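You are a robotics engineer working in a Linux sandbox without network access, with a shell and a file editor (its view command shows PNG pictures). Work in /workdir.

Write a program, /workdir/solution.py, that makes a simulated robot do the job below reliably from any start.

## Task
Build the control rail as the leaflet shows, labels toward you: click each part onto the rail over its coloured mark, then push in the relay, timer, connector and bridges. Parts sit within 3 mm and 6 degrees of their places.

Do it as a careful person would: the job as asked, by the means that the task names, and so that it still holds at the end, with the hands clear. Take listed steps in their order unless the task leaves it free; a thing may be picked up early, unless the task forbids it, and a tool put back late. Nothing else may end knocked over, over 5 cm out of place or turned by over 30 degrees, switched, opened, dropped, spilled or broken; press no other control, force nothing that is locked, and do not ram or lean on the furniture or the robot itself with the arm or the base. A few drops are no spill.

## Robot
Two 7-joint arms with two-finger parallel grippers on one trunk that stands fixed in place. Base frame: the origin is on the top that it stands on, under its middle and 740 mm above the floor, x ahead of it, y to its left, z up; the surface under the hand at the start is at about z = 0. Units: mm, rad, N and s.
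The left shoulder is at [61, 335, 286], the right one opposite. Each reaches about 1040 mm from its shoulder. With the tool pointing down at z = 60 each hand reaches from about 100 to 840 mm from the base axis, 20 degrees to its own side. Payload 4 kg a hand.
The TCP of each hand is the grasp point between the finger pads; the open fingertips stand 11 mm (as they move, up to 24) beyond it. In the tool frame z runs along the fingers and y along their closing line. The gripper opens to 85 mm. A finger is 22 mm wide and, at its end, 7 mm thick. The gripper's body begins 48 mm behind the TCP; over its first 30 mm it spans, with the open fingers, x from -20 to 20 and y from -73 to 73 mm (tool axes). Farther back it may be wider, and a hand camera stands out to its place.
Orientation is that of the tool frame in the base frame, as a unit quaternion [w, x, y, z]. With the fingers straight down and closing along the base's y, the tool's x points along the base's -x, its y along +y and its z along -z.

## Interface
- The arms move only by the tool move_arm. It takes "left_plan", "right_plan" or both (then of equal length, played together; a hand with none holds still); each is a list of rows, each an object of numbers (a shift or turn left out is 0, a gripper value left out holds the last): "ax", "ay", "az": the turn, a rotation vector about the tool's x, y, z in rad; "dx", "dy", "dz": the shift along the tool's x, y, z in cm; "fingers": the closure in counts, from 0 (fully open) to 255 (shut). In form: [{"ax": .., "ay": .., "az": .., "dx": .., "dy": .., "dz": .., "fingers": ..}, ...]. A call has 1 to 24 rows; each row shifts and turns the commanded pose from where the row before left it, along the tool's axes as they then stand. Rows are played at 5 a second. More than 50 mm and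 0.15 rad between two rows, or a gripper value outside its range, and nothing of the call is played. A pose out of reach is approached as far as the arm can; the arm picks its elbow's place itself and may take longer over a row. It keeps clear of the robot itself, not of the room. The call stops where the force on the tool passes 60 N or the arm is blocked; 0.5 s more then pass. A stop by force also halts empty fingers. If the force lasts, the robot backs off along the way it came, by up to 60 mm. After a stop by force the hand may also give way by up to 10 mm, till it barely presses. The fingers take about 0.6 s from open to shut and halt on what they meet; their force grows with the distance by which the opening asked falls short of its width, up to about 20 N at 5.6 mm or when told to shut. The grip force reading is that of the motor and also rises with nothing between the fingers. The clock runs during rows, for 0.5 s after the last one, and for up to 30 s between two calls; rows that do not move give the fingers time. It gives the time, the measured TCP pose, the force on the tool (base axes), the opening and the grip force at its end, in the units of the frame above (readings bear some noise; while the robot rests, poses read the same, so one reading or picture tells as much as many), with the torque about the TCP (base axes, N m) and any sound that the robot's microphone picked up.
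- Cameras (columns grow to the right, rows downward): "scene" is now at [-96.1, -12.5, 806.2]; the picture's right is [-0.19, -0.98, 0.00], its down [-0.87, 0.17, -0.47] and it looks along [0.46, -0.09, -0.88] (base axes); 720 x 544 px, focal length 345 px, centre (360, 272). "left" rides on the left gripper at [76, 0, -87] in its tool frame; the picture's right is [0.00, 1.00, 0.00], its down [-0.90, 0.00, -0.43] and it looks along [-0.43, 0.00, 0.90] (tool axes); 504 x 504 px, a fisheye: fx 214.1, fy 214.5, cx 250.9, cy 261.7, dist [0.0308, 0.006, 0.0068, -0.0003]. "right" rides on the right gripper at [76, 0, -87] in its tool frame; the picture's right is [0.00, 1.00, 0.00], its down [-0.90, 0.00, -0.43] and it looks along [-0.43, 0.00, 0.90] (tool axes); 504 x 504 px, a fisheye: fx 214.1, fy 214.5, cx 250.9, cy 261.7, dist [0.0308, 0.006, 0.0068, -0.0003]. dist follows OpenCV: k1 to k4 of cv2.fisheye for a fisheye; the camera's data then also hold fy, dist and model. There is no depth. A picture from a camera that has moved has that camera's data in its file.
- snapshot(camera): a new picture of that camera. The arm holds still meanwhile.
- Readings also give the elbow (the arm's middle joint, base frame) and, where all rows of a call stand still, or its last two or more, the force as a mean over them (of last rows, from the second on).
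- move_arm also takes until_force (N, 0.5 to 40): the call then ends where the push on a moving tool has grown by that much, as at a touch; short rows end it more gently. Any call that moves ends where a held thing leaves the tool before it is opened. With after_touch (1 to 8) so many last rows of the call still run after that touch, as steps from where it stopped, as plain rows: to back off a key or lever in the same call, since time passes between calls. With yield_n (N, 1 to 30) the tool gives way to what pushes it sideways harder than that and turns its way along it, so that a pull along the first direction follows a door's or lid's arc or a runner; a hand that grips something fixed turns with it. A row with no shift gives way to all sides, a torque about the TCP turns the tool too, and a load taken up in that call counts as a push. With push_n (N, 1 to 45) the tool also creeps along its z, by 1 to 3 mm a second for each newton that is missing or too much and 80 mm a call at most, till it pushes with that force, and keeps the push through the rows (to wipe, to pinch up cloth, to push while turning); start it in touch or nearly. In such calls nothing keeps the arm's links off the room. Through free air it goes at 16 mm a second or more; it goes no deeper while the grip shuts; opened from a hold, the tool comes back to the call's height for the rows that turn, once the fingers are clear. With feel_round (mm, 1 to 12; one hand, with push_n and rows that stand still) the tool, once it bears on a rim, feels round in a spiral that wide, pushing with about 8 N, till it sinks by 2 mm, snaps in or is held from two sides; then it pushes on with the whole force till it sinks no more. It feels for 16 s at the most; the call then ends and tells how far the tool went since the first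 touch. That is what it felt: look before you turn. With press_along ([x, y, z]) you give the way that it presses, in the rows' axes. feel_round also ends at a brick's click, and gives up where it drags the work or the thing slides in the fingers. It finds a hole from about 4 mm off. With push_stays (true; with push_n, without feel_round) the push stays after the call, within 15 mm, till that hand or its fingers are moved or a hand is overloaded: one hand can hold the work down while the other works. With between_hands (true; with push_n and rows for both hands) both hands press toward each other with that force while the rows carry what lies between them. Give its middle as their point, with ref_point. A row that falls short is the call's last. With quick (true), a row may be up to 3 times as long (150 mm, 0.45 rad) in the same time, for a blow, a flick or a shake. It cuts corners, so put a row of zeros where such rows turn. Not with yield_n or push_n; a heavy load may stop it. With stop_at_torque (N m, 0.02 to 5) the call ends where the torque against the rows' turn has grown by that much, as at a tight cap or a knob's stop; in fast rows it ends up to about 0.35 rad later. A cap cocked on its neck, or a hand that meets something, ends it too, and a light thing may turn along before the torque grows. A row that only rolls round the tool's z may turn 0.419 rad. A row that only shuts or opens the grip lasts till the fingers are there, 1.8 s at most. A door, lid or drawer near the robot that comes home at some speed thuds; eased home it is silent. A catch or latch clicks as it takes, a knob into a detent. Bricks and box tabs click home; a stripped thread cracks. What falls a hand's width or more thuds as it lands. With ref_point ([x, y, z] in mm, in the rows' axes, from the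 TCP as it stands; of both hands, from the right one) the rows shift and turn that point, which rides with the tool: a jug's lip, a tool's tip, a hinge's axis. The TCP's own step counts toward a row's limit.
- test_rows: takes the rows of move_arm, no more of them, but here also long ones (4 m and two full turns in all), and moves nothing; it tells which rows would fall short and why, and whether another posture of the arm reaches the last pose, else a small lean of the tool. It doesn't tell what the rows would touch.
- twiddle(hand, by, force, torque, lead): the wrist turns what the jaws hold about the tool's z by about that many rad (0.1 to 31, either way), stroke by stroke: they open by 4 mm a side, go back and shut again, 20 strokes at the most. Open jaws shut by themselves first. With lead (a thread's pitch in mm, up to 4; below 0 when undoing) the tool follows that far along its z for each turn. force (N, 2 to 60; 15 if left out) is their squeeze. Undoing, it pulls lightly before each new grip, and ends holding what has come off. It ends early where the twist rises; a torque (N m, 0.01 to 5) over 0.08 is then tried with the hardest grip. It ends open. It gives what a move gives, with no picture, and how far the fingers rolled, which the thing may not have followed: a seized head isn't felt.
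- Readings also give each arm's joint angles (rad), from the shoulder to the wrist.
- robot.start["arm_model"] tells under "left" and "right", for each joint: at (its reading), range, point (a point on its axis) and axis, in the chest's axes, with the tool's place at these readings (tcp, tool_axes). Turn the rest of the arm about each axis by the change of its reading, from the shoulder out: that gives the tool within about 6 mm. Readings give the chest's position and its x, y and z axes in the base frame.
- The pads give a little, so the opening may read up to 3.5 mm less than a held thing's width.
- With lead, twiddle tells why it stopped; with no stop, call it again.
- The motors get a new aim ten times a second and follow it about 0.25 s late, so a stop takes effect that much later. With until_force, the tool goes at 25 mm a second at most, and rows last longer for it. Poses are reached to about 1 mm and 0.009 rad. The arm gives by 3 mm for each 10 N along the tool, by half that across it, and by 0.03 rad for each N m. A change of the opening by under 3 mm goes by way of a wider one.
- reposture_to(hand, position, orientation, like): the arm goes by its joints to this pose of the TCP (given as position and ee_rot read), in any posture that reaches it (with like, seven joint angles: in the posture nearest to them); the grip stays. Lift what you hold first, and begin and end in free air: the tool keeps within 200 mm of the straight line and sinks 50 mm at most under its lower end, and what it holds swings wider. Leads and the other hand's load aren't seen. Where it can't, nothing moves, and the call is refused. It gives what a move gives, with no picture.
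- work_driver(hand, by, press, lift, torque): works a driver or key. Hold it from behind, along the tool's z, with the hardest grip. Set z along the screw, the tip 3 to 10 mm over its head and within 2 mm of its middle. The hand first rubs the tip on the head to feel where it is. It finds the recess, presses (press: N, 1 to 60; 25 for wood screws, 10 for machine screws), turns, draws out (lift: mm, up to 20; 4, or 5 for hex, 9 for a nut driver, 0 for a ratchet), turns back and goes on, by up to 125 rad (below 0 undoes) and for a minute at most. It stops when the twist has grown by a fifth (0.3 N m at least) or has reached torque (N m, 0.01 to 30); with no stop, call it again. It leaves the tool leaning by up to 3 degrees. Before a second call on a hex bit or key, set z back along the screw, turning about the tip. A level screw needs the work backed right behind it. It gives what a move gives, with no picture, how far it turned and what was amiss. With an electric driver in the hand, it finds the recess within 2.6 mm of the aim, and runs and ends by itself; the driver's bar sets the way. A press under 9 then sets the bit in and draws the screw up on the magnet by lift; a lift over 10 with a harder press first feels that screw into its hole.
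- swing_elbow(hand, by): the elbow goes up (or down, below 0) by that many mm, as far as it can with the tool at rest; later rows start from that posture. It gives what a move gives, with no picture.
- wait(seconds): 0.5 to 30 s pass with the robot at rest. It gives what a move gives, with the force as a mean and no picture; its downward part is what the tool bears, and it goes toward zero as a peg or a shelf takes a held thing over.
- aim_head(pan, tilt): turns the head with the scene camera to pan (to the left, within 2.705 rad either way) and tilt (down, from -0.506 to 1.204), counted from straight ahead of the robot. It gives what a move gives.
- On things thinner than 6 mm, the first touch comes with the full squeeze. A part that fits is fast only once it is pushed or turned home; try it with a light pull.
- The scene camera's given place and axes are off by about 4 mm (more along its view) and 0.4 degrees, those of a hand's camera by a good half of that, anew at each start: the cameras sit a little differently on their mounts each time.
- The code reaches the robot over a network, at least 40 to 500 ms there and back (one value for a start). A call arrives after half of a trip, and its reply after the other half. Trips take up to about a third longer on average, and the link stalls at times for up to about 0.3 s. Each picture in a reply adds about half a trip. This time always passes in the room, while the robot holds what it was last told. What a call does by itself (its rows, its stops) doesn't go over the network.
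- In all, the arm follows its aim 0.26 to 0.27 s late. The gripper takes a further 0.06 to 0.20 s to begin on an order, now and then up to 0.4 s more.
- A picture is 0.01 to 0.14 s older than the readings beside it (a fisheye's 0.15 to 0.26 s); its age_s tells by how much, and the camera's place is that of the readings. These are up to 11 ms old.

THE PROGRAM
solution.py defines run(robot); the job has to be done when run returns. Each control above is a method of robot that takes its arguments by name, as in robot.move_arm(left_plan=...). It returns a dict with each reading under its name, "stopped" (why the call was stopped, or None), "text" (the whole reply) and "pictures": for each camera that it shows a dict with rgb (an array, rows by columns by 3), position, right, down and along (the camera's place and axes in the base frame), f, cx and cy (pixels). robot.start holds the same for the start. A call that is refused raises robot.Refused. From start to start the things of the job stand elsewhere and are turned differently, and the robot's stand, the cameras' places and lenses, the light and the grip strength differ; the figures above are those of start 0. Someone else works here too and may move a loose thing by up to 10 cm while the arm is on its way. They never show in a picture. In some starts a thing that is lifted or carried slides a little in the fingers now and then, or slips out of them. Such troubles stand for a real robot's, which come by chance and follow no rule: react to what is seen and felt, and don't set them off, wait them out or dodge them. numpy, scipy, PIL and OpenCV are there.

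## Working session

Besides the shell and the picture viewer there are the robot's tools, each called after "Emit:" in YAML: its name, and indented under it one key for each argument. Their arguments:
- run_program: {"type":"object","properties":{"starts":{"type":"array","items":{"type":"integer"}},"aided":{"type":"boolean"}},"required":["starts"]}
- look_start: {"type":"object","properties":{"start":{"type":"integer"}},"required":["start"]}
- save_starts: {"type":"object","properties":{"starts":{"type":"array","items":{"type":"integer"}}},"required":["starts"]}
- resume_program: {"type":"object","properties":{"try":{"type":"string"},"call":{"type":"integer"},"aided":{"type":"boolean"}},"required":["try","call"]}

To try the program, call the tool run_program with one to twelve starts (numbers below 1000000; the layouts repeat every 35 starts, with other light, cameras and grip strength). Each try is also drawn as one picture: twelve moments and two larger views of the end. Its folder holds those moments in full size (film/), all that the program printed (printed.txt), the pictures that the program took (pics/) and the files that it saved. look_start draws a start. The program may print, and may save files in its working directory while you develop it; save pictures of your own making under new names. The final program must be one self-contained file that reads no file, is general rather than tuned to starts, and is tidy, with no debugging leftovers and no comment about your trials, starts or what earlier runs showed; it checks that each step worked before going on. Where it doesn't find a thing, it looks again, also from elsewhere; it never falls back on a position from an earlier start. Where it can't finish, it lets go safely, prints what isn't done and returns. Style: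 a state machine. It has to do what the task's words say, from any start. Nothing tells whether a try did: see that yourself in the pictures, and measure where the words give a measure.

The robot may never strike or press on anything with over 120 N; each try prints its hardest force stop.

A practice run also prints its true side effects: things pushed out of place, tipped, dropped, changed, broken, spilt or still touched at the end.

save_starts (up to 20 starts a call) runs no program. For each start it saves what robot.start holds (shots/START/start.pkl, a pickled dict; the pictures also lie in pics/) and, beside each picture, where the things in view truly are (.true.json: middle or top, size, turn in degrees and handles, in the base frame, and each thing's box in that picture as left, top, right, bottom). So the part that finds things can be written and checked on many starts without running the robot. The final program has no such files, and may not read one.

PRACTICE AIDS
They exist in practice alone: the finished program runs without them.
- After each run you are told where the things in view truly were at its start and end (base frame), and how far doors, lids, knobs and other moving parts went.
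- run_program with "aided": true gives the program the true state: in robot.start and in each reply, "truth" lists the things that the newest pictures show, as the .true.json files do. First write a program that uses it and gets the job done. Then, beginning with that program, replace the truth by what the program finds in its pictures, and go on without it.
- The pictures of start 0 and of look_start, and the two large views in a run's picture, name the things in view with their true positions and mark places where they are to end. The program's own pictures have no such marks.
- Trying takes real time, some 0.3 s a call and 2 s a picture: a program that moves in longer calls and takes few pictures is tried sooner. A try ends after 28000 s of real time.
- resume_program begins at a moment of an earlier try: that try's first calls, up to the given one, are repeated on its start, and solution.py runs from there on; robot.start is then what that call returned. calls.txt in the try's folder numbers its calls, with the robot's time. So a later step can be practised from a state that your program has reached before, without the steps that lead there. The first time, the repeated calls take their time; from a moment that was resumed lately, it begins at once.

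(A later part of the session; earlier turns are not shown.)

```bash
cd /workdir; cat src/i_plan.py src/j_look.py
```

```text
# ------------------------------------------------------------------------------------- planning

STEEPEST = 62.    # the most that the tool may lean at the table
TURN_COST = 8.    # the cost of each quarter turn that is left for another pick
FACES = [np.eye(3), rot('y', 90), rot('y', -90), rot('x', 90), rot('x', -90), rot('x', 180)]
Grip = namedtuple('Grip', 'tool width opening cost')        # tool is the tool's pose in the part's frame
Reach = namedtuple('Reach', 'tool hover joints cost')       # joints is the posture at hover, clear above tool
Pick = namedtuple('Pick', 'part arm grip reach purpose cost')


def way_out(T):
    """The most upward direction in the plane of the pads."""
    return unit(UP - T[:3, 1] * T[2, 1])


def hover_over(T, hand):
    """The pose on the way out from T at which the hand is high enough to travel."""
    lowest = (placed(T, hand.centres)[:, 2] - hand.radii).min()
    return pose(way_out(T) * max(CRUISE - lowest, 25) / way_out(T)[2]) @ T


def clearances(tools, hand, obstacles, enough=6.):
    """For each of some similar tool poses, the hand's least distance from the table and the obstacles."""
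    found = [np.zeros(0)]
    for i in range(0, len(tools), 64):
        points = hand.centres @ tools[i:i + 64, :3, :3].transpose(0, 2, 1) + tools[i:i + 64, None, :3, 3]
        least = np.minimum(points[..., 2] - hand.radii, enough)
        middles = points.mean(0)
        spread = length(points - middles).max(0) + hand.radii
        for obstacle in obstacles:
            near = obstacle.distance(middles) - spread < enough
            if near.any():
                least[:, near] = np.minimum(least[:, near], obstacle.distance(points[:, near]) - hand.radii[near])
        found.append(least.min(1))
    return np.concatenate(found)


def grips_on(kind, hold, R, offsets, depths):
    """Tool poses in a part's frame that grip a hold with the tool turned by R; the width gripped; their costs."""
    middle, width = hold.mean(0), round(abs(R[:, 1]) @ (hold[1] - hold[0]))
    ticks = [[middle[k]] if abs(R[k, 1]) > .5 else spaced(*hold[:, k], 1.) for k in range(3)]
    face = (np.stack(np.meshgrid(*ticks), -1).reshape(-1, 3) - middle) @ R
    offsets, tips = np.array(offsets, float), face[:, 2].min() - .5 + np.array(depths)
    across, along = 1. * (abs(face[:, 0] - offsets[:, None]) < PAD_WIDTH / 2), 1. * (face[:, 2] < tips[:, None])
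    area = across @ along.T + 1e-6
    lever = (across * face[:, 0]) @ along.T / area - (kind.shape.middle - middle) @ R[:, 0]
    i, j = np.nonzero(area > 45)
    tools = np.tile(pose(R=R), (len(i), 1, 1))
    tools[:, :3, 3] = middle + np.c_[offsets[i], np.zeros(len(i)), tips[j] - tip_reach(width)] @ R.T
    return tools, width, 70 / area[i, j] + abs(lever[i, j]) / 15


def resting(kind, R):
    """The pose of a part that is turned by R and stands on the table at the origin."""
    return pose(-R @ kind.shape.middle * (1, 1, 0) - UP * (kind.shape.corners @ R[2]).min(), R)


def turns_needed(kind, R):
    """How many quarter turns a part is from the way in which it is best picked up: upright, a bridge flat."""
    if kind in BRIDGES:
        return round(math.acos(min(abs(R[2, 1]), 1)) / (np.pi / 2), 1)
    return round(lean_of(R[:3, 2]) / 90, 1)


class Planner:
    """Chooses grips and postures that keep clear of everything."""

    def __init__(self, rig, bench):
        self.rig, self.bench = rig, bench
        self.failed = []    # arms with tool poses that did not work

    def obstacles(self, place, but=None):
        bench = self.bench
        things = bench.fixed + bench.loose + bench.tall + MAST + [arm.column for arm in self.rig.arms]
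        return [thing for thing in things if thing is not but and thing.distance(place[None])[0] < 300]

    def reach(self, arm, T, width, load, empty=False):
        """How an arm comes down to T; with its load or, if empty, to fetch it. None if it cannot."""
        laden = hand_balls(width, load)
        found = self.rig.best_posture(arm, T, hand_balls(width), 3.)
        hover = hover_over(T, hand_balls(85) if empty else laden)
        if not found or any(arm.follow(found[0], high) is None for high in (hover, hover_over(T, laden))):
            return None
        joints = arm.follow(found[0], hover)
        if arm.clearance(joints, hand_balls(85) if empty else laden, self.rig.fixtures(arm)) < 5:
            return None
        repeats = sum(other is arm and length((T - U)[:3, 3]) < 40 and angle_of(inv(U) @ T) < 20 for other, U in self.failed)
        return Reach(T, hover, joints, .5 * found[1] + 2.5 * repeats)

    def best_grip(self, part, tools, width, costs):
        """The best of some grips that is free to be taken, or None."""
        obstacles = self.obstacles(part.middle)
        if not len(tools) or lean_of(-(part.pose @ tools[0])[:3, 2]) > STEEPEST:
            return None
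        order = np.argsort(costs)
        order = order[clearances(part.pose @ tools[order], hand_balls(width + 3), obstacles, 1.) >= .9]
        way = way_out(part.pose @ tools[0])
        path = np.array([pose(way * h) for h in (4, 8, 13, 19, 26, 35, 48, 65, 90)])
        best = None
        for i, opening in itertools.product(order[np.unique(np.geomspace(1, len(order), 24).astype(int)) - 1]
                                            if len(order) else (), (width + 15, width + 7)):
            if best is None or costs[i] + 4 / 6 < best.cost:
                T, hand = part.pose @ tools[i], hand_balls(opening)
                room = min(clearances(path @ T, hand, obstacles).min(), clearances(T[None], hand, obstacles)[0] * 5)
                if room > 1.5 and (best is None or costs[i] + 4 / room < best.cost):
                    best = Grip(tools[i], width, opening, costs[i] + 4 / room)
        return best

    def mounting(self, arm, load, width, goal):
        """How an arm brings the part in its hand to its place, or None."""
        obstacles, found = self.obstacles(goal[:3, 3]), []
        for twin in load.kind.twins:
            T = goal @ twin @ inv(load.pose)
            room = min(clearances(T[None], hand_balls(width + more), obstacles)[0] for more in (0, 6))
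            reach = room > .2 and lean_of(-T[:3, 2]) < 20 and self.reach(arm, T, width, load)
            found += [reach._replace(cost=reach.cost + 1 / min(room, 3))] if reach else []
        return min(found, key=lambda reach: reach.cost, default=None)

    def fetchers(self, kind, goal):
        """The arms by which a part gets to its place: those that reach it or, for a bridge, hand it to one that does."""
        able = [arm for arm in self.rig.arms
                if any(self.rig.best_posture(arm, goal @ facing_down(UP * 60, yaw), hand_balls(40)) for yaw in (0, 180))]
        return [self.rig.other(arm) for arm in able] if kind in BRIDGES else able

    def free_spots(self, arm, fetchers, but):
        """The roomiest places on the bare table that an arm and one of the fetchers reach."""
        bench = self.bench
        spots = bench.cells[4:-4:3, 4:-4:3].reshape(-1, 3) * (1, 1, 0)
        easy = {arm: abs(length((spots - arm.shoulder)[:, :2]) - 485) < 175 for arm in self.rig.arms}
        spots = spots[easy[arm] & np.any([easy[other] for other in fetchers or [arm]], 0) & (spots[:, 0] > 100)]
        things = [thing for thing in bench.fixed + bench.loose + bench.leads if thing is not but]
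        room = np.min([thing.shape.hull.distance(local(thing.pose, spots + UP * 10)) for thing in things]
                      + [thing.distance(spots + UP * z) - 40 for thing in bench.tall + MAST for z in (10, 70)], 0)
        worth = np.minimum(room, 65) - .04 * length(spots - bench.board.middle)
        chosen = []
        for _ in range(8):
            chosen.append(spots[worth.argmax()])
            worth[length(spots - chosen[-1]) < 70] = -1e9
        return chosen

    def setting_down(self, arm, load, width, goal, but=None):
        """How an arm sets the part in its hand down on the table, as near to upright as it can; or None."""
        kind, hands = load.kind, [hand_balls(width), hand_balls(width + 12)]
        spots = self.free_spots(arm, self.fetchers(kind, goal), but)
        for R in sorted(FACES, key=lambda R: (turns_needed(kind, R), abs(R[2]) @ kind.shape.size)):
            T = resting(kind, R) @ inv(load.pose)
            lift = max(0., 1 - clearances(T[None], hands[0], [])[0])
            if lean_of(-T[:3, 2]) > STEEPEST + 3 or lift > 3:
                continue
            found = []
            for rank, spot in enumerate(spots):
                obstacles = self.obstacles(spot, but)
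                for yaw in range(0, 360, 45):
                    U = pose(spot + UP * lift, rot('z', yaw)) @ T
                    path = np.array([raised(U, h) for h in (6, 30, 60)])
                    if all(clearances(path, hand, obstacles).min() > 5.5 for hand in (hands[1], hand_balls(width, load))):
                        reach = self.reach(arm, U, width, load)
                        found += [reach._replace(cost=reach.cost + .2 * rank + TURN_COST * turns_needed(kind, R))] if reach else []
                if len(found) > 5:
                    break
            if found:
                return min(found, key=lambda reach: reach.cost)
        return None

    def meeting(self, giver, load, width):
        """Where an arm offers a bridge, held by its ends, to the other one: the Reach of each, or None."""
        taker, found = self.rig.other(giver), []
        for x, z in itertools.product((330, 280, 380, 230), (165, 220)):
            T = facing_down((x, 0, z), math.copysign(90, taker.shoulder[1]), 45)
            T = T if (T @ load.pose)[2, 2] > 0 else T @ pose(R=rot('z', 180))
            offer = self.rig.best_posture(giver, T, hand_balls(width, load), 20.)
            for yaw in (0, 180) if offer else ():
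                U = T @ load.pose @ facing_down((0, 0, load.kind.holds[0][1, 2] - 7 + tip_reach(9)), yaw)
                hover = U @ pose((0, 0, -75))
                take = self.rig.best_posture(taker, hover, hand_balls(85), 20.)
                if take and taker.follow(take[0], U) is not None:
                    repeats = sum(length((V - T)[:3, 3]) < 30 or length((V - U)[:3, 3]) < 30 for _, V in self.failed)
                    found.append((Reach(T, T, offer[0], .3 * offer[1] + repeats + z / 200), Reach(U, hover, take[0], .3 * take[1])))
        return min(found, key=lambda pair: pair[0].cost + pair[1].cost, default=None)

    def picks_to_mount(self, part, goal):
        """Picks after which the part can go straight to its place."""
        obstacles = self.obstacles(goal[:3, 3], part)
        for yaw in (0, 180):
            tools, width, costs = grips_on(part.kind, part.kind.holds[0], rot('z', yaw) @ rot('y', 180), range(-9, 10),
                                           (7, 9, 11, 12, 13, 16, 20, 24))
            for twin in part.kind.twins:
                room = np.min([clearances(goal @ twin @ tools, hand_balls(width + more), obstacles, 2.4) for more in (0, 6)], 0)
                keep = room > 1
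                grip = self.best_grip(part, tools[keep], width, costs[keep] + 1.5 / room[keep])
                for arm in self.rig.arms if grip else ():
                    yield arm, grip, 'carry', lambda load: self.mounting(arm, load, width, goal)

    def picks_to_hand_over(self, part, goal):
        """Picks of a lying bridge by its ends that leave its top free."""
        for yaw, pitch in itertools.product((90, 270), (90, -90)):
            R = rot('z', yaw) @ rot('y', pitch)
            tools, width, costs = grips_on(part.kind, part.kind.holds[0], R, [-12 * R[2, 0]], (7, 8))
            grip = self.best_grip(part, tools, width, costs + 1)
            for arm in self.fetchers(part.kind, goal) if grip else ():
                yield arm, grip, 'hand_over', lambda load: (self.meeting(arm, load, width) or [None])[0]

    def picks_to_set_down(self, part, goal):
        """Picks after which the part can be set down in the open, turned toward upright."""
        kind, options = part.kind, []
        closings = [*rot('z', [0, 90, 180, 270]), *rot('x', [90, -90])]
        for hold, closing, pitch in itertools.product(kind.holds, closings, range(0, 360, 15)):
            turn = closing @ rot('y', pitch)
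            leans = [lean_of(-R @ turn[:, 2]) for R in [part.pose[:3, :3]] + FACES]
            faces = [(turns_needed(kind, R), lean, i) for i, (R, lean) in enumerate(zip(FACES, leans[1:])) if lean <= STEEPEST]
            if leans[0] <= STEEPEST and faces:
                turns, lean, i = min(faces)
                tools, width, costs = grips_on(kind, hold, turn, range(-12, 13, 3), np.arange(6, 28, 1.5))
                lift = np.maximum(0, 1.5 - clearances(resting(kind, FACES[i]) @ tools, hand_balls(width), []))
                costs += TURN_COST * turns + (leans[0] / 55) ** 2 + (lean / 55) ** 2 + lift / 2
                if (lift < 3).any():
                    options.append((costs[lift < 3].min(), tools[lift < 3], width, costs[lift < 3], turns))
        for _, tools, width, costs, turns in sorted(options, key=lambda option: option[0]):
            grip = self.best_grip(part, tools, width, costs)
            for arm in self.rig.arms if grip else ():
                yield arm, grip._replace(cost=grip.cost + 3 - TURN_COST * turns), 'set_down', lambda load: self.setting_down(arm, load, width, goal, part)

    def weigh(self, part, options, enough=8):
        """The first few options that an arm can carry out, with their whole costs."""
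        picks = []
        for arm, grip, purpose, onward in options:
            load = Part(part.kind, inv(grip.tool))
            reach = self.reach(arm, part.pose @ grip.tool, grip.width, load, empty=True)
            then = reach and onward(load)
            picks += [Pick(part, arm, grip, reach, purpose, grip.cost + reach.cost + then.cost)] if then else []
            if len(picks) >= enough:
                break
        return picks

    def pick(self, parts, goal, aside=False):
        """The best way to pick up one of the parts for the goal or, with aside, to take it out of the way; or None."""
        picks = []
        for part in () if aside else parts:
            picks += self.weigh(part, self.picks_to_mount(part, goal))
            picks += self.weigh(part, self.picks_to_hand_over(part, goal)) if part.kind in BRIDGES else []
        for part in parts:
            if min([pick.cost for pick in picks], default=99) > 6.5:
                picks += self.weigh(part, self.picks_to_set_down(part, goal), 6)
        return min(picks, key=lambda pick: pick.cost, default=None)


# -------------------------------------------------------------------------------------- looking

class Lookout:
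    """Takes the hands' cameras to where they are needed, and measures with them."""

    def __init__(self, rig, bench):
        self.rig, self.bench = rig, bench
        self.field = None    # a view with open fingers, to tell what a camera would see

    def look(self, arm):
        return self.bench.balance(self.rig.look(arm))

    def visit(self, arm, T):
        """The view from a tool pose, or None if the arm cannot get there."""
        try:
            if arm.gap < 80:
                self.rig.grip(arm, 85)
            self.rig.travel(arm, T)
            self.rig.rest(arm)
        except Setback:
            return None
        return self.look(arm)

    def calibrate(self, arm, twist):
        """Finds how an arm's camera sits, by looking at the board from three sides. Gives the views, or none."""
        board, views = self.bench.board, []
        side = heading(board.middle - arm.shoulder) + twist
        for turn in (90, 180, 270)[::1 if arm.joints[6] * arm.signs[6] > 0 else -1]:
            poses = [facing_down(board.pose[:3, 3] + UP * 112, side + turn + more) @ pose((-back, 0, 0))
                     for more in (0, 25, -25, 50, -50) for back in (45, 10, -40)]
            tries = (self.visit(arm, T) for T in poses if self.rig.best_posture(arm, T, hand_balls(85), 20))
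            views += itertools.islice(filter(None, itertools.islice(tries, 3)), 1)
        guesses = [T for T in map(find_board, views) if T is not None]
        if len(views) < 2 or not guesses:
            return []
        guess = pose(np.mean(guesses, 0)[:3, 3], Rotation.from_matrix(np.array(guesses)[:, :3, :3]).mean().as_matrix())
        mount, T, support = max((calibrate(views, start) for start in (guess, board.pose)), key=lambda found: found[2])
        if support < .68:
            return []
        arm.mount, board.pose, self.field = mount, T, views[0]
        for view in views:
            view.pose = view.given @ mount
        return views

    def viewpoints(self, cells, height, wanted, shift):
        """Arms with tool poses from which each of the cells is seen often enough."""
        rig, field = self.rig, self.field
        camera = inv(field.tool) @ field.given
        blockers = rig.room[1:] + MAST + [arm.column for arm in rig.arms]
        lo, hi = cells.min(0) - 70 + shift, cells.max(0) + 100
        options = []
        for eye in grid(np.arange(lo[0], hi[0], 80), np.arange(lo[1], hi[1], 80), height - CAMERA[2]).reshape(-1, 3):
            near = np.flatnonzero(length(cells - eye) < 1.4 * eye[2])
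            for body in blockers:
                near = near[~body.hides(eye, cells[near])]
            for arm, turn in itertools.product(rig.arms, (90, 180, 270)):
                T = facing_down(eye, heading(eye - arm.shoulder) + turn) @ pose(-CAMERA)
                if len(near) and 200 < length((T[:3, 3] - arm.shoulder)[:2]) < 680:
                    covered = near[sample(field.free, field.project(cells[near], T @ camera)) > 0]
                    worth = (1 if turn == 180 else .85) * (1 if eye[1] * arm.shoulder[1] > -1e4 else .7)
                    options.append((arm, T, covered, worth * (1.3 - .3 * length(cells[covered] - eye) / eye[2])))
        chosen, lacking = [], np.full(len(cells), wanted)
        while options:
            gains = [worth @ lacking[covered] for _, _, covered, worth in options]
            if max(gains) < 3:
                break
            arm, T, covered, _ = options.pop(int(np.argmax(gains)))
            if rig.best_posture(arm, T, hand_balls(85), 25):
                lacking[covered] = np.maximum(lacking[covered] - 1, 0)
                chosen.append((arm, T))
                options = [option for option in options if length((option[1] @ camera - T @ camera)[:3, 3]) > 50]
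        return chosen

    def scan(self, place, radius, height, wanted=2, shift=0.):
        """Views of the table within a radius of a place."""
        cells = self.bench.cells[3::7, 3::7] if radius > 100 else self.bench.cells[::3, ::3]
        cells = cells[(length((cells - place)[..., :2]) < radius) & (cells[..., 0] > -95)]
        for body in self.rig.room + MAST + [arm.column for arm in self.rig.arms]:
            cells = cells[body.distance(cells) > 5]
        views, plan = [], self.viewpoints(cells, height, wanted, shift) if len(cells) else []
        for arm in self.rig.arms[::-1]:
            poses = [T for other, T in plan if other is arm]
            while poses:
                ways = [abs(self.rig.best_posture(arm, T, hand_balls(85))[0] - arm.joints).max() for T in poses]
                views.append(self.visit(arm, poses.pop(int(np.argmin(ways)))))
        return list(filter(None, views))

    def follow_board(self, view, held=()):
        """Corrects the board's pose from a view."""
        bench = self.bench
        T, support = fit(BOARD, bench.board.pose, [view], [*bench.fitted, *bench.loose, *held], reach=(8, 5, 2.5, 2))
        if support < .5:
            raise Setback('the board is not where it was')
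        bench.move_board(T)

    def follow_load(self, arm, view):
        """Corrects the pose of the held part from a view. Gives how far it has slid."""
        part, (x, y, z) = arm.held, arm.tool[:3, :3].T
        freedom = np.array([[*x, 0, 0, 0], [*y, 0, 0, 0], [*z, 0, 0, 0], [0, 0, 0, *y]])
        turns = Rotation.from_rotvec(np.outer(np.radians(np.arange(-36, 37, 3)), y)).as_matrix() @ part.pose[:3, :3]
        (slid, _), = sweep_shape(part.shape, part.kind.paint, turns, part.middle, lattice(12, 1.)[:, :2] @ (x, z),
                                 [Patch(view, part.middle, 70)])
        finds = [fit(part.shape, T, [view], (), freedom, (4, 2.5, 2)) for T in (part.pose, slid)]
        T, support = finds[finds[1][1] > finds[0][1] + .05]
        if support < .3:
            raise Setback(f'the {part.kind.name} is not seen in the hand')
        arm.load = Part(part.kind, inv(arm.tool) @ T)
        return length(arm.held.corners - part.corners).max()
```

```bash
cd /workdir; cat src/k_job.py; cat dev/shim.py dev/mk.sh dev/L dev/dv.py /tmp/ed.py
```

```text
# ---------------------------------------------------------------------------- the state machine

def squeezed(part):
    """A part in the tool frame, once the pads have centred and squared it."""
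    axis = part.pose[:3, abs(part.pose[1, :3]).argmax()]
    turn = Rotation.align_vectors([(0, math.copysign(1, axis[1]), 0)], [axis])[0].as_matrix()
    return Part(part.kind, pose(part.middle * (1, 0, 1), turn) @ pose(-part.middle) @ part.pose)


class Job:
    """Each state is a method that returns the next one. A Setback leads to the state recover."""

    def __init__(self, robot):
        self.rig = Rig(robot)
        self.bench = self.lookout = self.planner = None
        self.rough_trays, self.views = [], []
        self.pick = self.arm = None     # the plan in progress and the arm at work
        self.lost_at = None             # where a part went missing
        self.setbacks = self.searches = 0

    def run(self):
        state = self.find_room
        while state:
            try:
                state = state()
            except Setback as setback:
                print(f'Setback: {setback}.')
                state = self.recover

    @property
    def step(self):
        return len(self.bench.fitted)

    @property
    def goal(self):
        """The pose that the present step's part is to have."""
        board, fitted, step = self.bench.board.pose, self.bench.fitted, self.step
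        if step >= len(ON_RAIL):
            _, hosts, seat = PLUGS[step - len(ON_RAIL)]
            return board @ pose(np.mean([local(board, fitted[i].pose[:3, 3]) for i in hosts], 0) + seat)
        place = MARKS[step]
        if step:
            beside = local(board, fitted[-1].pose[:3, 3])[0] + (WIDTHS[step - 1] + WIDTHS[step]) / 2
            bridged = any(hosts == (step - 1, step) for _, hosts, _ in PLUGS)
            place = beside + .3 if bridged else max(place, beside + .15)
        return board @ pose((place, 0, SEAT))

    def check_load(self, arm):
        if not arm.holds:
            raise Setback(f'the {arm.load.kind.name} is no longer in the hand')

    def withdraw(self, arm):
        """Takes a hand up to where it can travel."""
        hand, start = arm.hand(), arm.tool
        if (placed(start, hand.centres)[:, 2] - hand.radii).min() < CRUISE - 6:
            self.rig.glide(arm, pose(way_out(start) * 20) @ start, step=7)
            self.rig.glide(arm, hover_over(start, hand), step=20, rest=1)

    # ----- getting to know the bench

    def find_room(self):
        for aim in (None, (0, 1.1), (.35, 1.), (-.35, 1.2)):
            if aim:
                self.rig.call('aim_head', pan=aim[0], tilt=aim[1])
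            view = View((self.rig.robot.snapshot(camera='scene') if aim else self.rig.robot.start)['pictures']['scene'])
            board = find_board(view)
            if board is not None:
                board, _ = fit(BOARD, board, [view])
                table = find_table(view, board)
                self.bench = Bench(table, Thing(BOARD, board), [], find_leaflet(view, board, table))
                self.rough_trays, self.rig.room = find_trays(view, board), self.bench.tall
                self.lookout, self.planner = Lookout(self.rig, self.bench), Planner(self.rig, self.bench)
                return self.calibrate
        print('The board was not found.')
        return self.finish

    def calibrate(self):
        for arm in self.rig.arms:
            views = next(filter(None, (self.lookout.calibrate(arm, twist) for twist in (0, 20, -20, 40))), None)
            if not views:
                print(f'The {arm.name} camera could not be matched with the board.')
                return self.finish
            self.views += views
        return self.survey

    def survey(self):
        bench = self.bench
        views, self.views = self.views + self.lookout.scan(bench.board.middle, 600, 195.), []
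        bench.trays = fit_trays(self.rough_trays, views)
        bench.find_parts([bench.balance(view) for view in views],
                         [(bench.spots, VIVID, False), (bench.spots, KINDS, False), (bench.pockets, KINDS, False),
                          (bench.faint_spots, KINDS, False)])
        return self.plan

    def search(self):
        """Looks for the step's part: where it was lost, where something like it was seen, then everywhere."""
        bench, kind = self.bench, KIT[self.step]
        leads = [lead for lead in bench.leads if lead.kind is kind]
        if self.lost_at is not None:
            views, self.lost_at = self.lookout.scan(self.lost_at, 170, 170., 3), None
        elif leads:
            lead = max(leads, key=lambda part: part.score)
            bench.leads.remove(lead)
            views = self.lookout.scan(lead.middle, 45, 125., 3)
        elif self.searches < 3:
            self.searches += 1
            views = self.lookout.scan(bench.board.middle, 750, 215. - 25 * self.searches, shift=27. * self.searches)
        else:
            print(f'The {kind.name} was not found.')
            return self.finish
        bench.review(views)
        bench.find_parts(views, [(bench.spots, KINDS, False), (bench.spots, [kind], True), (bench.pockets, [kind], False),
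                                 (bench.faint_spots, [kind], False), (bench.tops, [kind], False)])
        return self.plan

    # ----- fetching a part

    def plan(self):
        if self.step == len(KIT):
            return self.finish
        kind, goal = KIT[self.step], self.goal
        parts = [part for part in self.bench.loose if part.kind is kind]
        if not parts:
            return self.search
        in_the_way = [part for part in self.bench.loose if Part(kind, goal).distance(part.corners).min() < 14]
        self.pick = self.planner.pick(in_the_way or parts, goal, aside=bool(in_the_way))
        if not self.pick:
            self.lost_at = (in_the_way or parts)[0].middle
            raise Setback(f'there is no way to pick up the {kind.name}')
        self.arm = self.pick.arm
        return self.approach

    def approach(self):
        """Goes over the part and makes sure that it is still there."""
        arm, part, reach = self.arm, self.pick.part, self.pick.reach
        self.planner.failed.append((arm, reach.tool))
        if arm.gap < 80:
            self.rig.grip(arm, 85)
        self.rig.travel(arm, reach.hover, reach.joints)
        self.rig.rest(arm)
        before = part.corners
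        if not self.bench.confirm(part, [self.lookout.look(arm)]):
            self.bench.loose.remove(part)
            self.lost_at = part.middle
            raise Setback(f'the {part.kind.name} is not where it was')
        if length(part.corners - before).max() > 5:
            self.planner.failed.pop()
            return self.plan
        return self.grasp

    def grasp(self):
        rig, arm, part, grip = self.rig, self.arm, self.pick.part, self.pick.grip
        T = part.pose @ grip.tool
        way = way_out(T)
        tips = placed(T, [(x, 0, tip_reach(grip.opening)) for x in (-11, 11)])
        clear = pose(way * ((part.corners @ way).max() - (tips @ way).min() + 7)) @ T
        self.lost_at = part.middle
        rig.glide(arm, clear, gap=grip.opening, until_force=8)
        rig.settle(arm, clear, 1.2)
        rig.glide(arm, pose(way * 3) @ T, step=3, until_force=6)
        rig.glide(arm, T)
        rig.settle(arm, T, .7)
        rig.grip(arm, 0)
        if not -4 < arm.gap - grip.width < 3:
            raise Setback(f'the fingers closed to {arm.gap:.0f} mm on the {part.kind.name}')
        self.bench.loose.remove(part)
        arm.load, arm.width = squeezed(Part(part.kind, inv(arm.tool) @ part.pose)), grip.width
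        self.lookout.follow_load(arm, self.lookout.look(arm))
        self.withdraw(arm)
        self.check_load(arm)
        self.lost_at = None
        self.planner.failed.pop()
        return getattr(self, self.pick.purpose)

    def set_down(self):
        """Stands the held part on a free spot, from where it can be picked up better."""
        rig, arm, bench = self.rig, self.arm, self.bench
        reach = self.planner.setting_down(arm, arm.load, arm.width, self.goal)
        if not reach:
            raise Setback(f'there is no way to set the {arm.load.kind.name} down')
        self.planner.failed.append((arm, reach.tool))
        rig.travel(arm, reach.hover, reach.joints)
        rig.rest(arm)
        self.check_load(arm)
        if self.lookout.follow_load(arm, self.lookout.look(arm)) > 4:
            self.planner.failed.pop()
            return self.set_down
        rig.glide(arm, raised(reach.tool, 9), until_force=6)
        rig.settle(arm, raised(reach.tool, 7), 1.)
        rig.shift(arm, -12 * UP, step=1.2, until_force=2.5)
        self.check_load(arm)
        self.planner.failed.pop()
        part = arm.held
        rig.grip(arm, arm.width + 12)
        arm.load, self.lost_at = None, part.middle
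        self.withdraw(arm)
        rig.grip(arm, 85)
        found = bench.identify(part.middle, [self.lookout.look(arm)], [part.kind], thorough=True)
        if found and found.support > SURE:
            bench.loose.append(found)
            self.lost_at = None
        return self.plan

    def hand_over(self):
        """Passes a bridge to the other hand, which takes it by its flat faces."""
        rig, giver, taker = self.rig, self.arm, self.rig.other(self.arm)
        meeting = self.planner.meeting(giver, giver.load, giver.width)
        if not meeting:
            raise Setback('there is no place to hand the bridge over')
        offer, take = meeting
        grip = inv(offer.tool @ giver.load.pose) @ take.tool
        self.planner.failed.append((giver, offer.tool))
        rig.travel(giver, offer.tool, offer.joints)
        rig.grip(taker, 26)
        rig.travel(taker, take.hover, take.joints, beside=True)
        self.check_load(giver)
        if self.lookout.follow_load(giver, self.lookout.look(giver)) > 4:
            raise Setback('the bridge has slid in the hand')
        T = giver.held.pose @ grip
        rig.glide(taker, T @ pose((0, 0, -16)), until_force=6)
        rig.settle(taker, T @ pose((0, 0, -14)), .7)
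        self.lookout.look(taker)
        rig.glide(taker, T @ pose((0, 0, -2)), step=3, until_force=4)
        rig.glide(taker, T)
        rig.settle(taker, T, .5)
        rig.grip(taker, 0)
        taker.load, taker.width = squeezed(Part(giver.load.kind, inv(taker.tool) @ giver.held.pose)), 9.
        if not taker.holds:
            taker.load = None
            raise Setback('the other hand missed the bridge')
        rig.grip(giver, giver.width + 16)
        giver.load, self.arm = None, taker
        rig.glide(giver, giver.tool @ pose((0, 0, -25)), step=8, rest=1)
        self.lookout.look(giver)
        rig.glide(giver, giver.tool @ pose((0, 0, -70)))
        self.check_load(taker)
        self.planner.failed.pop()
        return self.carry

    # ----- fitting a part

    def sight(self):
        """Measures the held part and the board. Gives the tool pose that seats the part."""
        arm = self.arm
        self.check_load(arm)
        view = self.lookout.look(arm)
        self.lookout.follow_load(arm, view)
        self.lookout.follow_board(view, [arm.held])
        return min((self.goal @ twin @ inv(arm.load.pose) for twin in arm.load.kind.twins),
                   key=lambda T: angle_of(inv(arm.tool) @ T))

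    def carry(self):
        arm = self.arm
        reach = self.planner.mounting(arm, arm.load, arm.width, self.goal)
        if not reach:
            return self.set_down
        self.planner.failed.append((arm, reach.tool))
        self.rig.travel(arm, reach.hover, reach.joints)
        self.rig.rest(arm)
        self.planner.failed.pop()
        self.seated = self.sight()
        move, turn = offset(reach.tool, self.seated)
        return self.carry if length(move) > 4 or length(turn) > .07 else self.insert

    def press(self, T, limit):
        """Lowers the tool onto the line through T in small steps. Tells whether the part snapped, and the push."""
        rig, arm = self.rig, self.arm
        rig.shift(arm, np.zeros(3), rest=2)
        free, push = arm.read('force')[2], 0.
        for _ in range(30):
            move, turn = offset(arm.tool, T)
            reply = rig.shift(arm, move * (1, 1, 0) * (push < 2) - 2 * UP, turn * (push < 2) * .7, rest=2)
            push = arm.read('force')[2] - free
            if 'heard' in reply['text'] or reply['stopped'] or push > limit or move[2] > 4:
                break
        return 'heard' in reply['text'], push

    def insert(self):
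        rig, arm = self.rig, self.arm
        on_rail = self.step < len(ON_RAIL)
        along = self.bench.board.pose[:3, 0]
        clear = 13 if on_rail else 20
        rig.glide(arm, pose(along * 5 * on_rail + UP * (clear + 3)) @ self.seated, until_force=6, rest=1)
        T = self.sight()
        rig.glide(arm, pose(along * .8 * on_rail + UP * clear) @ T)
        snapped, push = self.press(T, 18)
        height = (arm.tool - T)[2, 3]
        print(KIT[self.step].name, arm.name, snapped, round(push, 1), (arm.tool - T)[:3, 3].round(1))
        if not snapped and height > 2.5:
            raise Setback(f'the {arm.load.kind.name} did not go in')
        rig.shift(arm, UP * max(push - 2, 0) / 2.5)
        part = Part(arm.load.kind, self.goal)
        rig.grip(arm, arm.width + 6)
        arm.load = None
        self.bench.fitted.append(part)
        self.withdraw(arm)
        return self.verify

    def verify(self):
        bench, part = self.bench, self.bench.fitted[-1]
        self.rig.grip(self.arm, 85)
        view = self.lookout.look(self.arm)
        self.lookout.follow_board(view)
        T, support = fit(part.shape, part.pose, [view], bench.fitted[:-1], reach=(4, 2.5, 2))
        print('   verify', local(part.pose, T[:3, 3]).round(2), round(heading((inv(part.pose) @ T)[:3, 0]), 1), round(support, 2))
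        if support > .4:
            part.pose = T
        self.setbacks = self.searches = 0
        self.planner.failed = []
        return self.plan

    # ----- setbacks and the end

    def recover(self):
        self.setbacks += 1
        if self.bench is None or self.setbacks > 10:
            return self.finish
        for arm in self.rig.arms:
            if arm.load and not arm.holds:
                self.lost_at, arm.load = arm.tool[:3, 3], None
            if not arm.load and arm.read('grip_force') > 5:
                self.rig.grip(arm, arm.gap + 10)
            self.withdraw(arm)
        holders = [arm for arm in self.rig.arms if arm.load]
        if holders:
            self.arm = holders[0]
            return self.set_down
        return self.plan if self.lost_at is None else self.search

    def finish(self):
        undone = KIT[self.step:] if self.bench else KIT
        print('Not done: ' + ', '.join(kind.name for kind in undone) + '.' if undone else 'The control rail is built.')


def run(robot):
    Job(robot).run()


# ---- dev shim
import pickle, os, time, traceback
np.set_printoptions(precision=2,suppress=True,linewidth=200)
LOG=open('log.txt','w',buffering=1); ST=dict(n=0,v=0,state='',job=None,truth=None)
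def note(r):
    return ' | '.join(l for l in r['text'].split('\n') if not l.startswith(('time','left_','right_','chest','head','left joints','right joints')))
def log(*a): print(*a,file=LOG)
class Rb:
    def __init__(s,r): s.r=r; s.start=r.start; s.Refused=r.Refused
    def __getattr__(s,k):
        def f(**kw):
            try: r=getattr(s.r,k)(**kw)
            except s.Refused as e: log('   REFUSED',k,kw.get('hand'),np.round(kw.get('position',0)),e); ST['n']+=1; raise
            ST['n']+=1
            if r.get('truth'): ST['truth']=r['truth']
            if k!='snapshot':
                h=kw.get('hand') or ('left' if 'left_plan' in kw else 'right'); rows=kw.get(h+'_plan')
                d='' if not rows else '%dx[%s]'%(len(rows),' '.join('%.1f'%(10*sum(x.get(c,0) for x in rows)) for c in('dx','dy','dz')))+(' f%d'%rows[0]['fingers'] if 'fingers' in rows[0] else '')
                log('   %d %.0fs'%(ST['n'],r['time']),k[:4],h[0],d,{a:b for a,b in kw.items() if a not in('hand','position','like','orientation',h+'_plan')} or '',np.array(r[h+'_position']),'F',np.array(r[h+'_force']),'g',r[h+'_finger_gap'],r[h+'_grip_force'],note(r)[:160])
            return r
        return f
def dump(t): return dict(kind=t.kind.name,pose=t.pose,score=t.score,support=t.support)
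def state_of(j):
    b=j.bench
    return dict(table=b.table,leaflet=b.leaflet,board=b.board.pose,trays=[(TRAYS.index(t.shape),t.pose) for t in b.trays],loose=[dump(p) for p in b.loose],fitted=[dump(p) for p in b.fitted],leads=[dump(p) for p in b.leads],
        arms={a.name:dict(mount=a.mount,load=a.load and dump(a.load),width=a.width,tool=a.tool,joints=a.joints,gap=a.gap) for a in j.rig.arms},arm=j.arm and j.arm.name,lost_at=j.lost_at)
_look=Rig.look
def look(s,arm):
    v=_look(s,arm); j=ST['job']; ST['v']+=1
    log('   view',ST['v'],arm.name)
    pickle.dump(dict(jpg=cv2.imencode('.png',v.rgb)[1],given=v.given,pose=v.pose,focal=v.focal,centre=v.centre,lens=v.lens,tool=v.tool,gap=v.gap,arm=arm.name,other=v.bodies[-1].centres,other_r=v.bodies[-1].radii,truth=ST['truth'],state=ST['state'],job=state_of(j),call=ST['n']),open('v%03d.pkl'%ST['v'],'wb'))
    return v
Rig.look=look
def load_state(j,d):
    K={k.name:k for k in KINDS}
    def mk(x):
        p=Part(K[x['kind']],x['pose']); p.score,p.support=x['score'],x['support']; return p
    b=j.bench=Bench(d['table'],Thing(BOARD,d['board']),[Thing(TRAYS[k],T) for k,T in d['trays']],d['leaflet'])
    b.loose,b.fitted,b.leads=[[mk(x) for x in d[k]] for k in('loose','fitted','leads')]
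    j.rig.room=b.tall; j.lookout,j.planner=Lookout(j.rig,b),Planner(j.rig,b); j.lost_at=d['lost_at']
    for a in j.rig.arms:
        x=d['arms'][a.name]; a.mount=x['mount']; a.load=x['load'] and mk(x['load']); a.width=x['width']
        if d['arm']==a.name: j.arm=a
RESUME=None
def run(robot):
    t0=time.process_time(); rb=Rb(robot)
    if RESUME:
        d=pickle.load(open(RESUME,'rb')); rb.start=dict(robot.start); rb.start.setdefault('arm_model',d['arm_model'])
    j=ST['job']=Job(rb); state=j.find_room
    if RESUME:
        load_state(j,d); j.lookout.field=d['field']; state=getattr(j,d['next']); ST['n']=d['call']
    while state:
        ST['state']=state.__name__
        log(state.__name__, KIT[j.step].name if j.bench and j.step<19 else '','cpu %.0f'%(time.process_time()-t0))
        if state.__name__=='grasp':
            p=j.pick; log('   PICK',p.part.middle.round(),'up %.0f'%lean_of(p.part.pose[:3,2]),p.arm.name,p.purpose,'tip',placed(p.grip.tool,(0,0,tip_reach(p.grip.width))).round(1),'w',p.grip.width,p.grip.opening,'lean %.0f'%lean_of(-p.reach.tool[:3,2]),'cost %.1f'%p.cost,'seen %.2f %.0f'%(p.part.support,p.part.score))
        if state.__name__ in('plan','carry','hand_over','set_down','search'):
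            import copy; f=copy.copy(j.lookout.field); f.arm=None; f.bodies=[]; f.__class__=View
            try: pickle.dump(dict(state_of(j),next=state.__name__,call=ST['n'],arm_model=rb.start['arm_model'],field=None),open('s%04d.pkl'%ST['n'],'wb'))
            except Exception as e: log('nosave',e)
        try: state=state()
        except Setback as e: print('Setback (%s, call %d, view %d): %s'%(ST['state'],ST['n'],ST['v'],e)); log('SETBACK',e); state=j.recover
        if RESUME and j.lookout.field is None and not any(a.load for a in j.rig.arms) and j.rig.arms[0].gap>80: j.lookout.field=_look(j.rig,j.rig.arms[0])
    print('sim %.0f s, cpu %.0f s, calls %d, views %d'%(j.rig.reading['time'],time.process_time()-t0,ST['n'],ST['v']))
#!/bin/bash
# mk.sh [dev|final] [resume file]
cd /workdir
if [ "$1" = final ]; then cat src/[a-y]_*.py > solution.py; else cat src/[a-y]_*.py dev/shim.py $EXTRA > solution.py; fi
if [ -n "$2" ]; then sed -i "s#^RESUME=None#RESUME='$2'#" solution.py; fi
python -c "import ast;ast.parse(open('/workdir/solution.py').read())" && python -m pyflakes solution.py 2>/dev/null
#!/bin/bash
# L run a b
awk -v a=$2 -v b=$3 '{ if ($1 ~ /^[0-9]+$/) n=$1; if (n>=a && n<=b) print }' $(ls -d /workdir/runs/$1* | tail -1)/log.txt | sed 's/  */ /g; s/until_force/uf/; s/move //' | cut -c1-${4:-150}
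import sys,glob,pickle,json,os,time
import numpy as np
np.set_printoptions(precision=2,suppress=True,linewidth=170)
sys.path.insert(0,'/workdir/dev')
import vt
from vt import sheet,gain
for f in sorted(glob.glob('/workdir/src/[a-y]_*.py')): exec(compile(open(f).read(),f,'exec'),globals())
def oldview(p,mount=np.eye(4)):
    c=vt.pk(p if p[0]=='/' else '/workdir/runs/'+p); v=View(c,mount,pose(c['tcp'],c['R']),c['gap']); v.c=c; return v
def crop(v,P,w,n=420,g=1.5):
    k=n/w; o=v.project(np.array(P,float))-w/2; M=np.float32([[k,0,-o[0]*k],[0,k,-o[1]*k]])
    im=cv2.warpAffine(v.rgb,M,(n,n),flags=cv2.INTER_CUBIC); fr=cv2.warpAffine(v.free*255,M,(n,n))>127
    im=(255*np.clip(im/255.*g,0,1)**.8).astype(np.uint8); im[~fr,2]=np.minimum(im[~fr,2].astype(int)+50,255)
    return im,(lambda uv:(uv-o)*k)
def over(v,things,P=None,w=None,n=420,g=1.5,blockers=(),text=None,flip=True):
    if not isinstance(things,list): things=[things]
    if P is None: P=things[0].middle
    if w is None: w=2.5*things[0].shape.radius*v.focal[0]/length(P-v.eye)
    im,f=crop(v,P,w,n,g)
    for k,t in enumerate(things):
        i,px,nn=v.edges_of(t.shape,t.pose,list(blockers)+[o for o in things if o is not t])
        for p in f(px): cv2.circle(im,tuple(int(x*16) for x in p),14,[(255,0,255),(0,255,255),(0,255,0)][k%3],-1,cv2.LINE_AA,4)
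    if flip and v.lens is not None: im=np.ascontiguousarray(im[::-1,::-1])
    if text: cv2.putText(im,text,(3,14),0,.45,(255,255,0),1,cv2.LINE_AA)
    return im
def truths(s):
    T={}
    for c in ['scene','left','right']:
        for t in json.load(open(f'/workdir/shots/{s%35}/pics/000_{c}.true.json'))['things']: T[(t['name'],tuple(t['centre']))]=t
    return list(T.values())
def start(s): return pickle.load(open('/workdir/shots/%d/start.pkl'%s,'rb'))
def mkview(c,mount=None):
    g=c['given']; p=dict(rgb=c['rgb'],position=g[:3,3],right=g[:3,0],down=g[:3,1],along=g[:3,2],f=c['focal'][0],fy=c['focal'][1],cx=c['centre'][0],cy=c['centre'][1],dist=c['lens'],model='fisheye')
    cols=[chain_of_balls((60,y,0),(60,y,285.7),51.,18.) for y in (330,-330)]
    v=View(p,inv(g)@c['pose'] if mount is None else mount,c['tool'],c['gap'],MAST+cols+[Balls(c['other'],c['other_r'])]); v.name=c['arm']; v.truth=c.get('truth'); v.c=c; return v
def dataset(s):
    d='/workdir/data/%s/'%s; V=[mkview(pickle.load(open(f,'rb'))) for f in sorted(glob.glob(d+'v*.pkl'))]
    room=pickle.load(open(d+'room.pkl','rb')); T={}
    for v in V:
        for t in v.truth or []: T.setdefault((t['name'],tuple(np.round(np.array(t['centre'])/3))),t)
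    return V,room,list(T.values())
LAY=sorted(int(x) for x in os.listdir('/workdir/data'))
def rect(v,T,w,h,res,z=0):
    P=placed(T,grid(np.arange(-w/2,w/2,res)+res/2,np.arange(-h/2,h/2,res)+res/2,z)); px=v.project(P).astype(np.float32)
    return np.ascontiguousarray(cv2.remap(v.rgb,px[...,0],px[...,1],cv2.INTER_CUBIC).transpose(1,0,2)[::-1])
def nearest(V,P,n=3):
    P=np.array(P,float); c=[v for v in V if v.shows(P+np.array([[0,0,0],[15,15,0],[-15,15,0],[15,-15,0],[-15,-15,0.]])).all()]
    return sorted(c,key=lambda v:length(v.eye-P)+length((v.eye-P)[:2]))[:n]
NAMES={'power supply':SUPPLY,'circuit breaker':BREAKER,'black relay socket':BLACK_SOCKET,'teal timer socket':TEAL_SOCKET,'grey rail terminal':GREY,'blue rail terminal':BLUE,'green rail terminal':GREEN,'end stop':END_STOP,'orange relay':RELAY,'yellow timer':TIMER,'green connector':CONNECTOR,'red bridge':RED_BRIDGE,'blue bridge':BLUE_BRIDGE}
def true_part(t):
    k=NAMES.get(t['name'])
    if k is None: return None
    R=rot('z',t['yaw'])
    if t['tilt']>5: R=R@(rot('x',90) if k in BRIDGES else rot('y',90))
    return Part(k,pose(t['centre'],R)@pose((0,0,-t['size'][2]/2)))
def bench_of(s):
    V,room,T=dataset(s)
    if 'trays3' not in room:
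        t0=time.time(); tr=fit_trays(room['trays'],V); room['trays3']=[(TRAYS.index(t.shape),t.pose) for t in tr]; pickle.dump(room,open('/workdir/data/%d/room.pkl'%s,'wb'))
        print(s,[(TRAYS.index(t.shape),(t.pose-room['board_right'])[:2,3].round(1),round(heading(t.pose[:3,1]),1)) for t in tr],'%.1f'%(time.time()-t0))
    b=Bench(room['table'],Thing(BOARD,room['board_right']),[Thing(TRAYS[k],t) for k,t in room['trays3']],room['leaflet'])
    for v in V: b.balance(v)
    return b,V,T
def match(p,T):
    c=[(length(np.array(t['centre'])-p.middle),t) for t in T if NAMES.get(t['name']) is p.kind]
    if not c: return 'new'
    d,t=min(c,key=lambda x:x[0]); q=true_part(t)
    a=min(angle_of(inv(q.pose)@p.pose@w) for w in p.kind.twins)
    return 'FALSE' if d>12 else 'ok' if d<2.5 and a<5 else 'off %.1f %.0f'%(d,a)
BY={k.name:k for k in KINDS}
def mkpart(x):
    p=Part(BY[x['kind']],x['pose']); p.score,p.support=x['score'],x['support']; return p
def mkbench(d):
    b=Bench(d['table'],Thing(BOARD,d['board']),[Thing(TRAYS[k],T) for k,T in d['trays']],d['leaflet'])
    b.loose,b.fitted,b.leads=[[mkpart(x) for x in d[k]] for k in('loose','fitted','leads')]; return b
def rdir(r): return r if '/' in str(r) else sorted(glob.glob('/workdir/runs/%s*'%r))[-1]
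def rview(r,n):
    c=pickle.load(open(rdir(r)+'/v%03d.pkl'%n,'rb')); c['rgb']=cv2.imdecode(c['jpg'],1); v=mkview(c); v.bench=b=mkbench(c['job']); b.balance(v); v.state=c['state']
    x=c['job']['arms'][c['arm']]['load']; v.load=x and mkpart(x); v.held=x and Part(v.load.kind,v.tool@v.load.pose); return v
def rstate(r,n):
    d=pickle.load(open(rdir(r)+'/s%04d.pkl'%n,'rb')); b=mkbench(d); exec(open('/workdir/dev/fake.py').read(),globals()); rb=FakeRobot(0); rig=Rig(rb); rig.room=b.tall; rig.reading=rb.r
    for a in rig.arms:
        x=d['arms'][a.name]; a.load=x['load'] and mkpart(x['load']); a.width=x['width']; rb.r[a.name+'_joint angles']=x['joints']; rb.r[a.name+'_position']=x['tool'][:3,3]; rb.r[a.name+'_finger_gap']=x['gap']; rb.r[a.name+'_ee_rot']=np.roll(Rotation.from_matrix(x['tool'][:3,:3]).as_quat(),1)
    j=Job(rb); j.rig=rig; j.bench=b; j.planner=Planner(rig,b); j.lookout=Lookout(rig,b); j.arm=[a for a in rig.arms if a.name==d['arm']][0] if d['arm'] else None; return j
def sub(f,a,b,n=1):
    f='/workdir/src/'+f if '/' not in f else f
    t=open(f).read(); assert t.count(a)==n,(f,a[:60],t.count(a)); open(f,'w').write(t.replace(a,b))
```

```bash
cd /workdir; cp -r src bak/src_b; ls runs; cat runs/011*/printed.txt | cut -c1-200; grep -n "insert" runs/011*/log.txt | head -40
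```

```text
003_start2
004_start0
005_start0
006_start0
007_start0
007_start35
008_start0
008_start140
008_start175
008_start35
008_start70
009_start0
009_start2
009_start30
010_start10
010_start13
010_start19
010_start21
010_start22
010_start23
010_start26
010_start27
010_start3
010_start31
010_start5
010_start8
011_start0
power supply right True 4.0 [-0.   0.3  1.2]
   verify [-0.16  0.03 -0.  ] -0.5 0.66
breaker right True 3.5 [0.9 0.7 3.4]
   verify [0.11 0.18 0.  ] 0.0 0.59
black socket right True 12.3 [0.  0.  1.5]
   verify [ 0.05  0.14 -0.  ] 0.1 0.53
teal socket right True 13.0 [-0.1 -0.9 -0.8]
   verify [0.83 0.03 0.  ] 0.1 0.65
grey terminal right True 4.9 [ 0.2 -0.1 -1. ]
   verify [-0.66  0.15  0.  ] -0.2 0.55
grey terminal right True 8.2 [0.  0.1 0.4]
   verify [ 0.05  0.21 -0.  ] -0.8 0.41
grey terminal right True 11.3 [ 0.  -2.2  0.8]
   verify [-0.25  0.04  0.  ] 0.9 0.44
grey terminal left True 5.3 [-0.3  1.  -0.9]
   verify [ 0.28 -0.04  0.  ] 0.6 0.58
blue terminal left True 6.1 [-0.2  1.2 -0.8]
   verify [-0.3  -0.14  0.  ] -0.3 0.68
blue terminal left True 4.5 [-0.1  0.7 -1.3]
   verify [ 0.15 -0.13  0.  ] 0.0 0.63
green terminal right True 7.2 [-0.  -0.2 -0.9]
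   verify [-0.2   0.04 -0.  ] -1.1 0.52
green terminal left True 5.0 [-0.4  2.3 -1.6]
   verify [-0.03 -0.21  0.  ] -0.3 0.61
end stop left True 6.4 [0.  0.2 1.5]
   verify [-0.06  0.18  0.  ] -0.1 0.6
relay left False 19.8 [ 0.2 -1.9  3. ]
Setback (insert, call 590, view 101): the relay did not go in
Setback (recover, call 591, view 101): the left hand did not get to [310. -39.  96.]: it fell short
relay left True 6.5 [-0.  -0.5  0.8]
   verify [ 0.7   0.06 -0.  ] -0.2 0.58
timer right False 19.8 [0.8 0.6 3.5]
Setback (insert, call 697, view 117): the timer did not go in
Setback (recover, call 698, view 117): the right hand did not get to [311. -53.  97.]: it fell short
Setback (set_down, call 787, view 132): reposture_to was refused: it found no way there; nothing moved
Setback (set_down, call 788, view 132): reposture_to was refused: it found no way there; nothing moved
Setback (set_down, call 842, view 141): reposture_to was refused: it found no way there; nothing moved
Setback (set_down, call 844, view 141): reposture_to was refused: it found no way there; nothing moved
Setback (set_down, call 845, view 141): reposture_to was refused: it found no way there; nothing moved
timer right False 23.4 [ 0.   0.5 14.4]
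Setback (insert, call 892, view 148): the timer did not go in
Setback (recover, call 893, view 148): the right hand did not get to [310. -57. 103.]: it fell short
timer right True 6.7 [0.  1.1 1.4]
   verify [-0.52  0.17  0.  ] -0.6 0.53
connector left True 7.5 [0.6 0.  2.2]
   verify [0.1  0.27 0.  ] 1.7 0.48
Setback (hand_over, call 1000, view 164): the bridge has slid in the hand
red bridge left False 18.4 [ 0.6 -0.8 -0.6]
   verify [-0.99  0.36  0.  ] -1.4 0.63
Setback (hand_over, call 1118, view 182): the bridge has slid in the hand
Setback (hand_over, call 1147, view 187): the bridge has slid in the hand
Setback (hand_over, call 1175, view 192): the bridge has slid in the hand
red bridge right False 21.1 [-0.2 -0.7 -1.8]
   verify [-0.67  0.39  0.  ] 0.0 0.64
Setback (plan, call 1254, view 204): there is no way to pick up the blue bridge
Setback (plan, call 1268, view 208): there is no way to pick up the blue bridge
Setback (plan, call 1280, view 212): there is no way to pick up the blue bridge
Setback (plan, call 1292, view 216): there is no way to pick up the blue bridge
Setback (plan, call 1304, view 220): there is no way to pick up the blue bridge
Setback (plan, call 1316, view 224): there is no way to pick up the blue bridge
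Setback (plan, call 1328, view 228): there is no way to pick up the blue bridge
Setback (plan, call 1340, view 232): there is no way to pick up the blue bridge
Setback (plan, call 1352, view 236): there is no way to pick up the blue bridge
Setback (plan, call 1364, view 240): there is no way to pick up the blue bridge
Setback (plan, call 1376, view 244): there is no way to pick up the blue bridge
Not done: blue bridge.
sim 2356 s, cpu 203 s, calls 1376, views 244
97:insert power supply cpu 38
142:insert breaker cpu 40
182:insert black socket cpu 41
221:insert teal socket cpu 43
262:insert grey terminal cpu 48
300:insert grey terminal cpu 51
338:insert grey terminal cpu 53
382:insert grey terminal cpu 55
420:insert blue terminal cpu 58
459:insert blue terminal cpu 59
501:insert green terminal cpu 62
545:insert green terminal cpu 64
615:insert end stop cpu 71
682:insert relay cpu 80
744:insert relay cpu 84
816:insert timer cpu 88
1073:insert timer cpu 122
1128:insert timer cpu 127
1172:insert connector cpu 131
1277:insert red bridge cpu 139
1497:insert red bridge cpu 162
```

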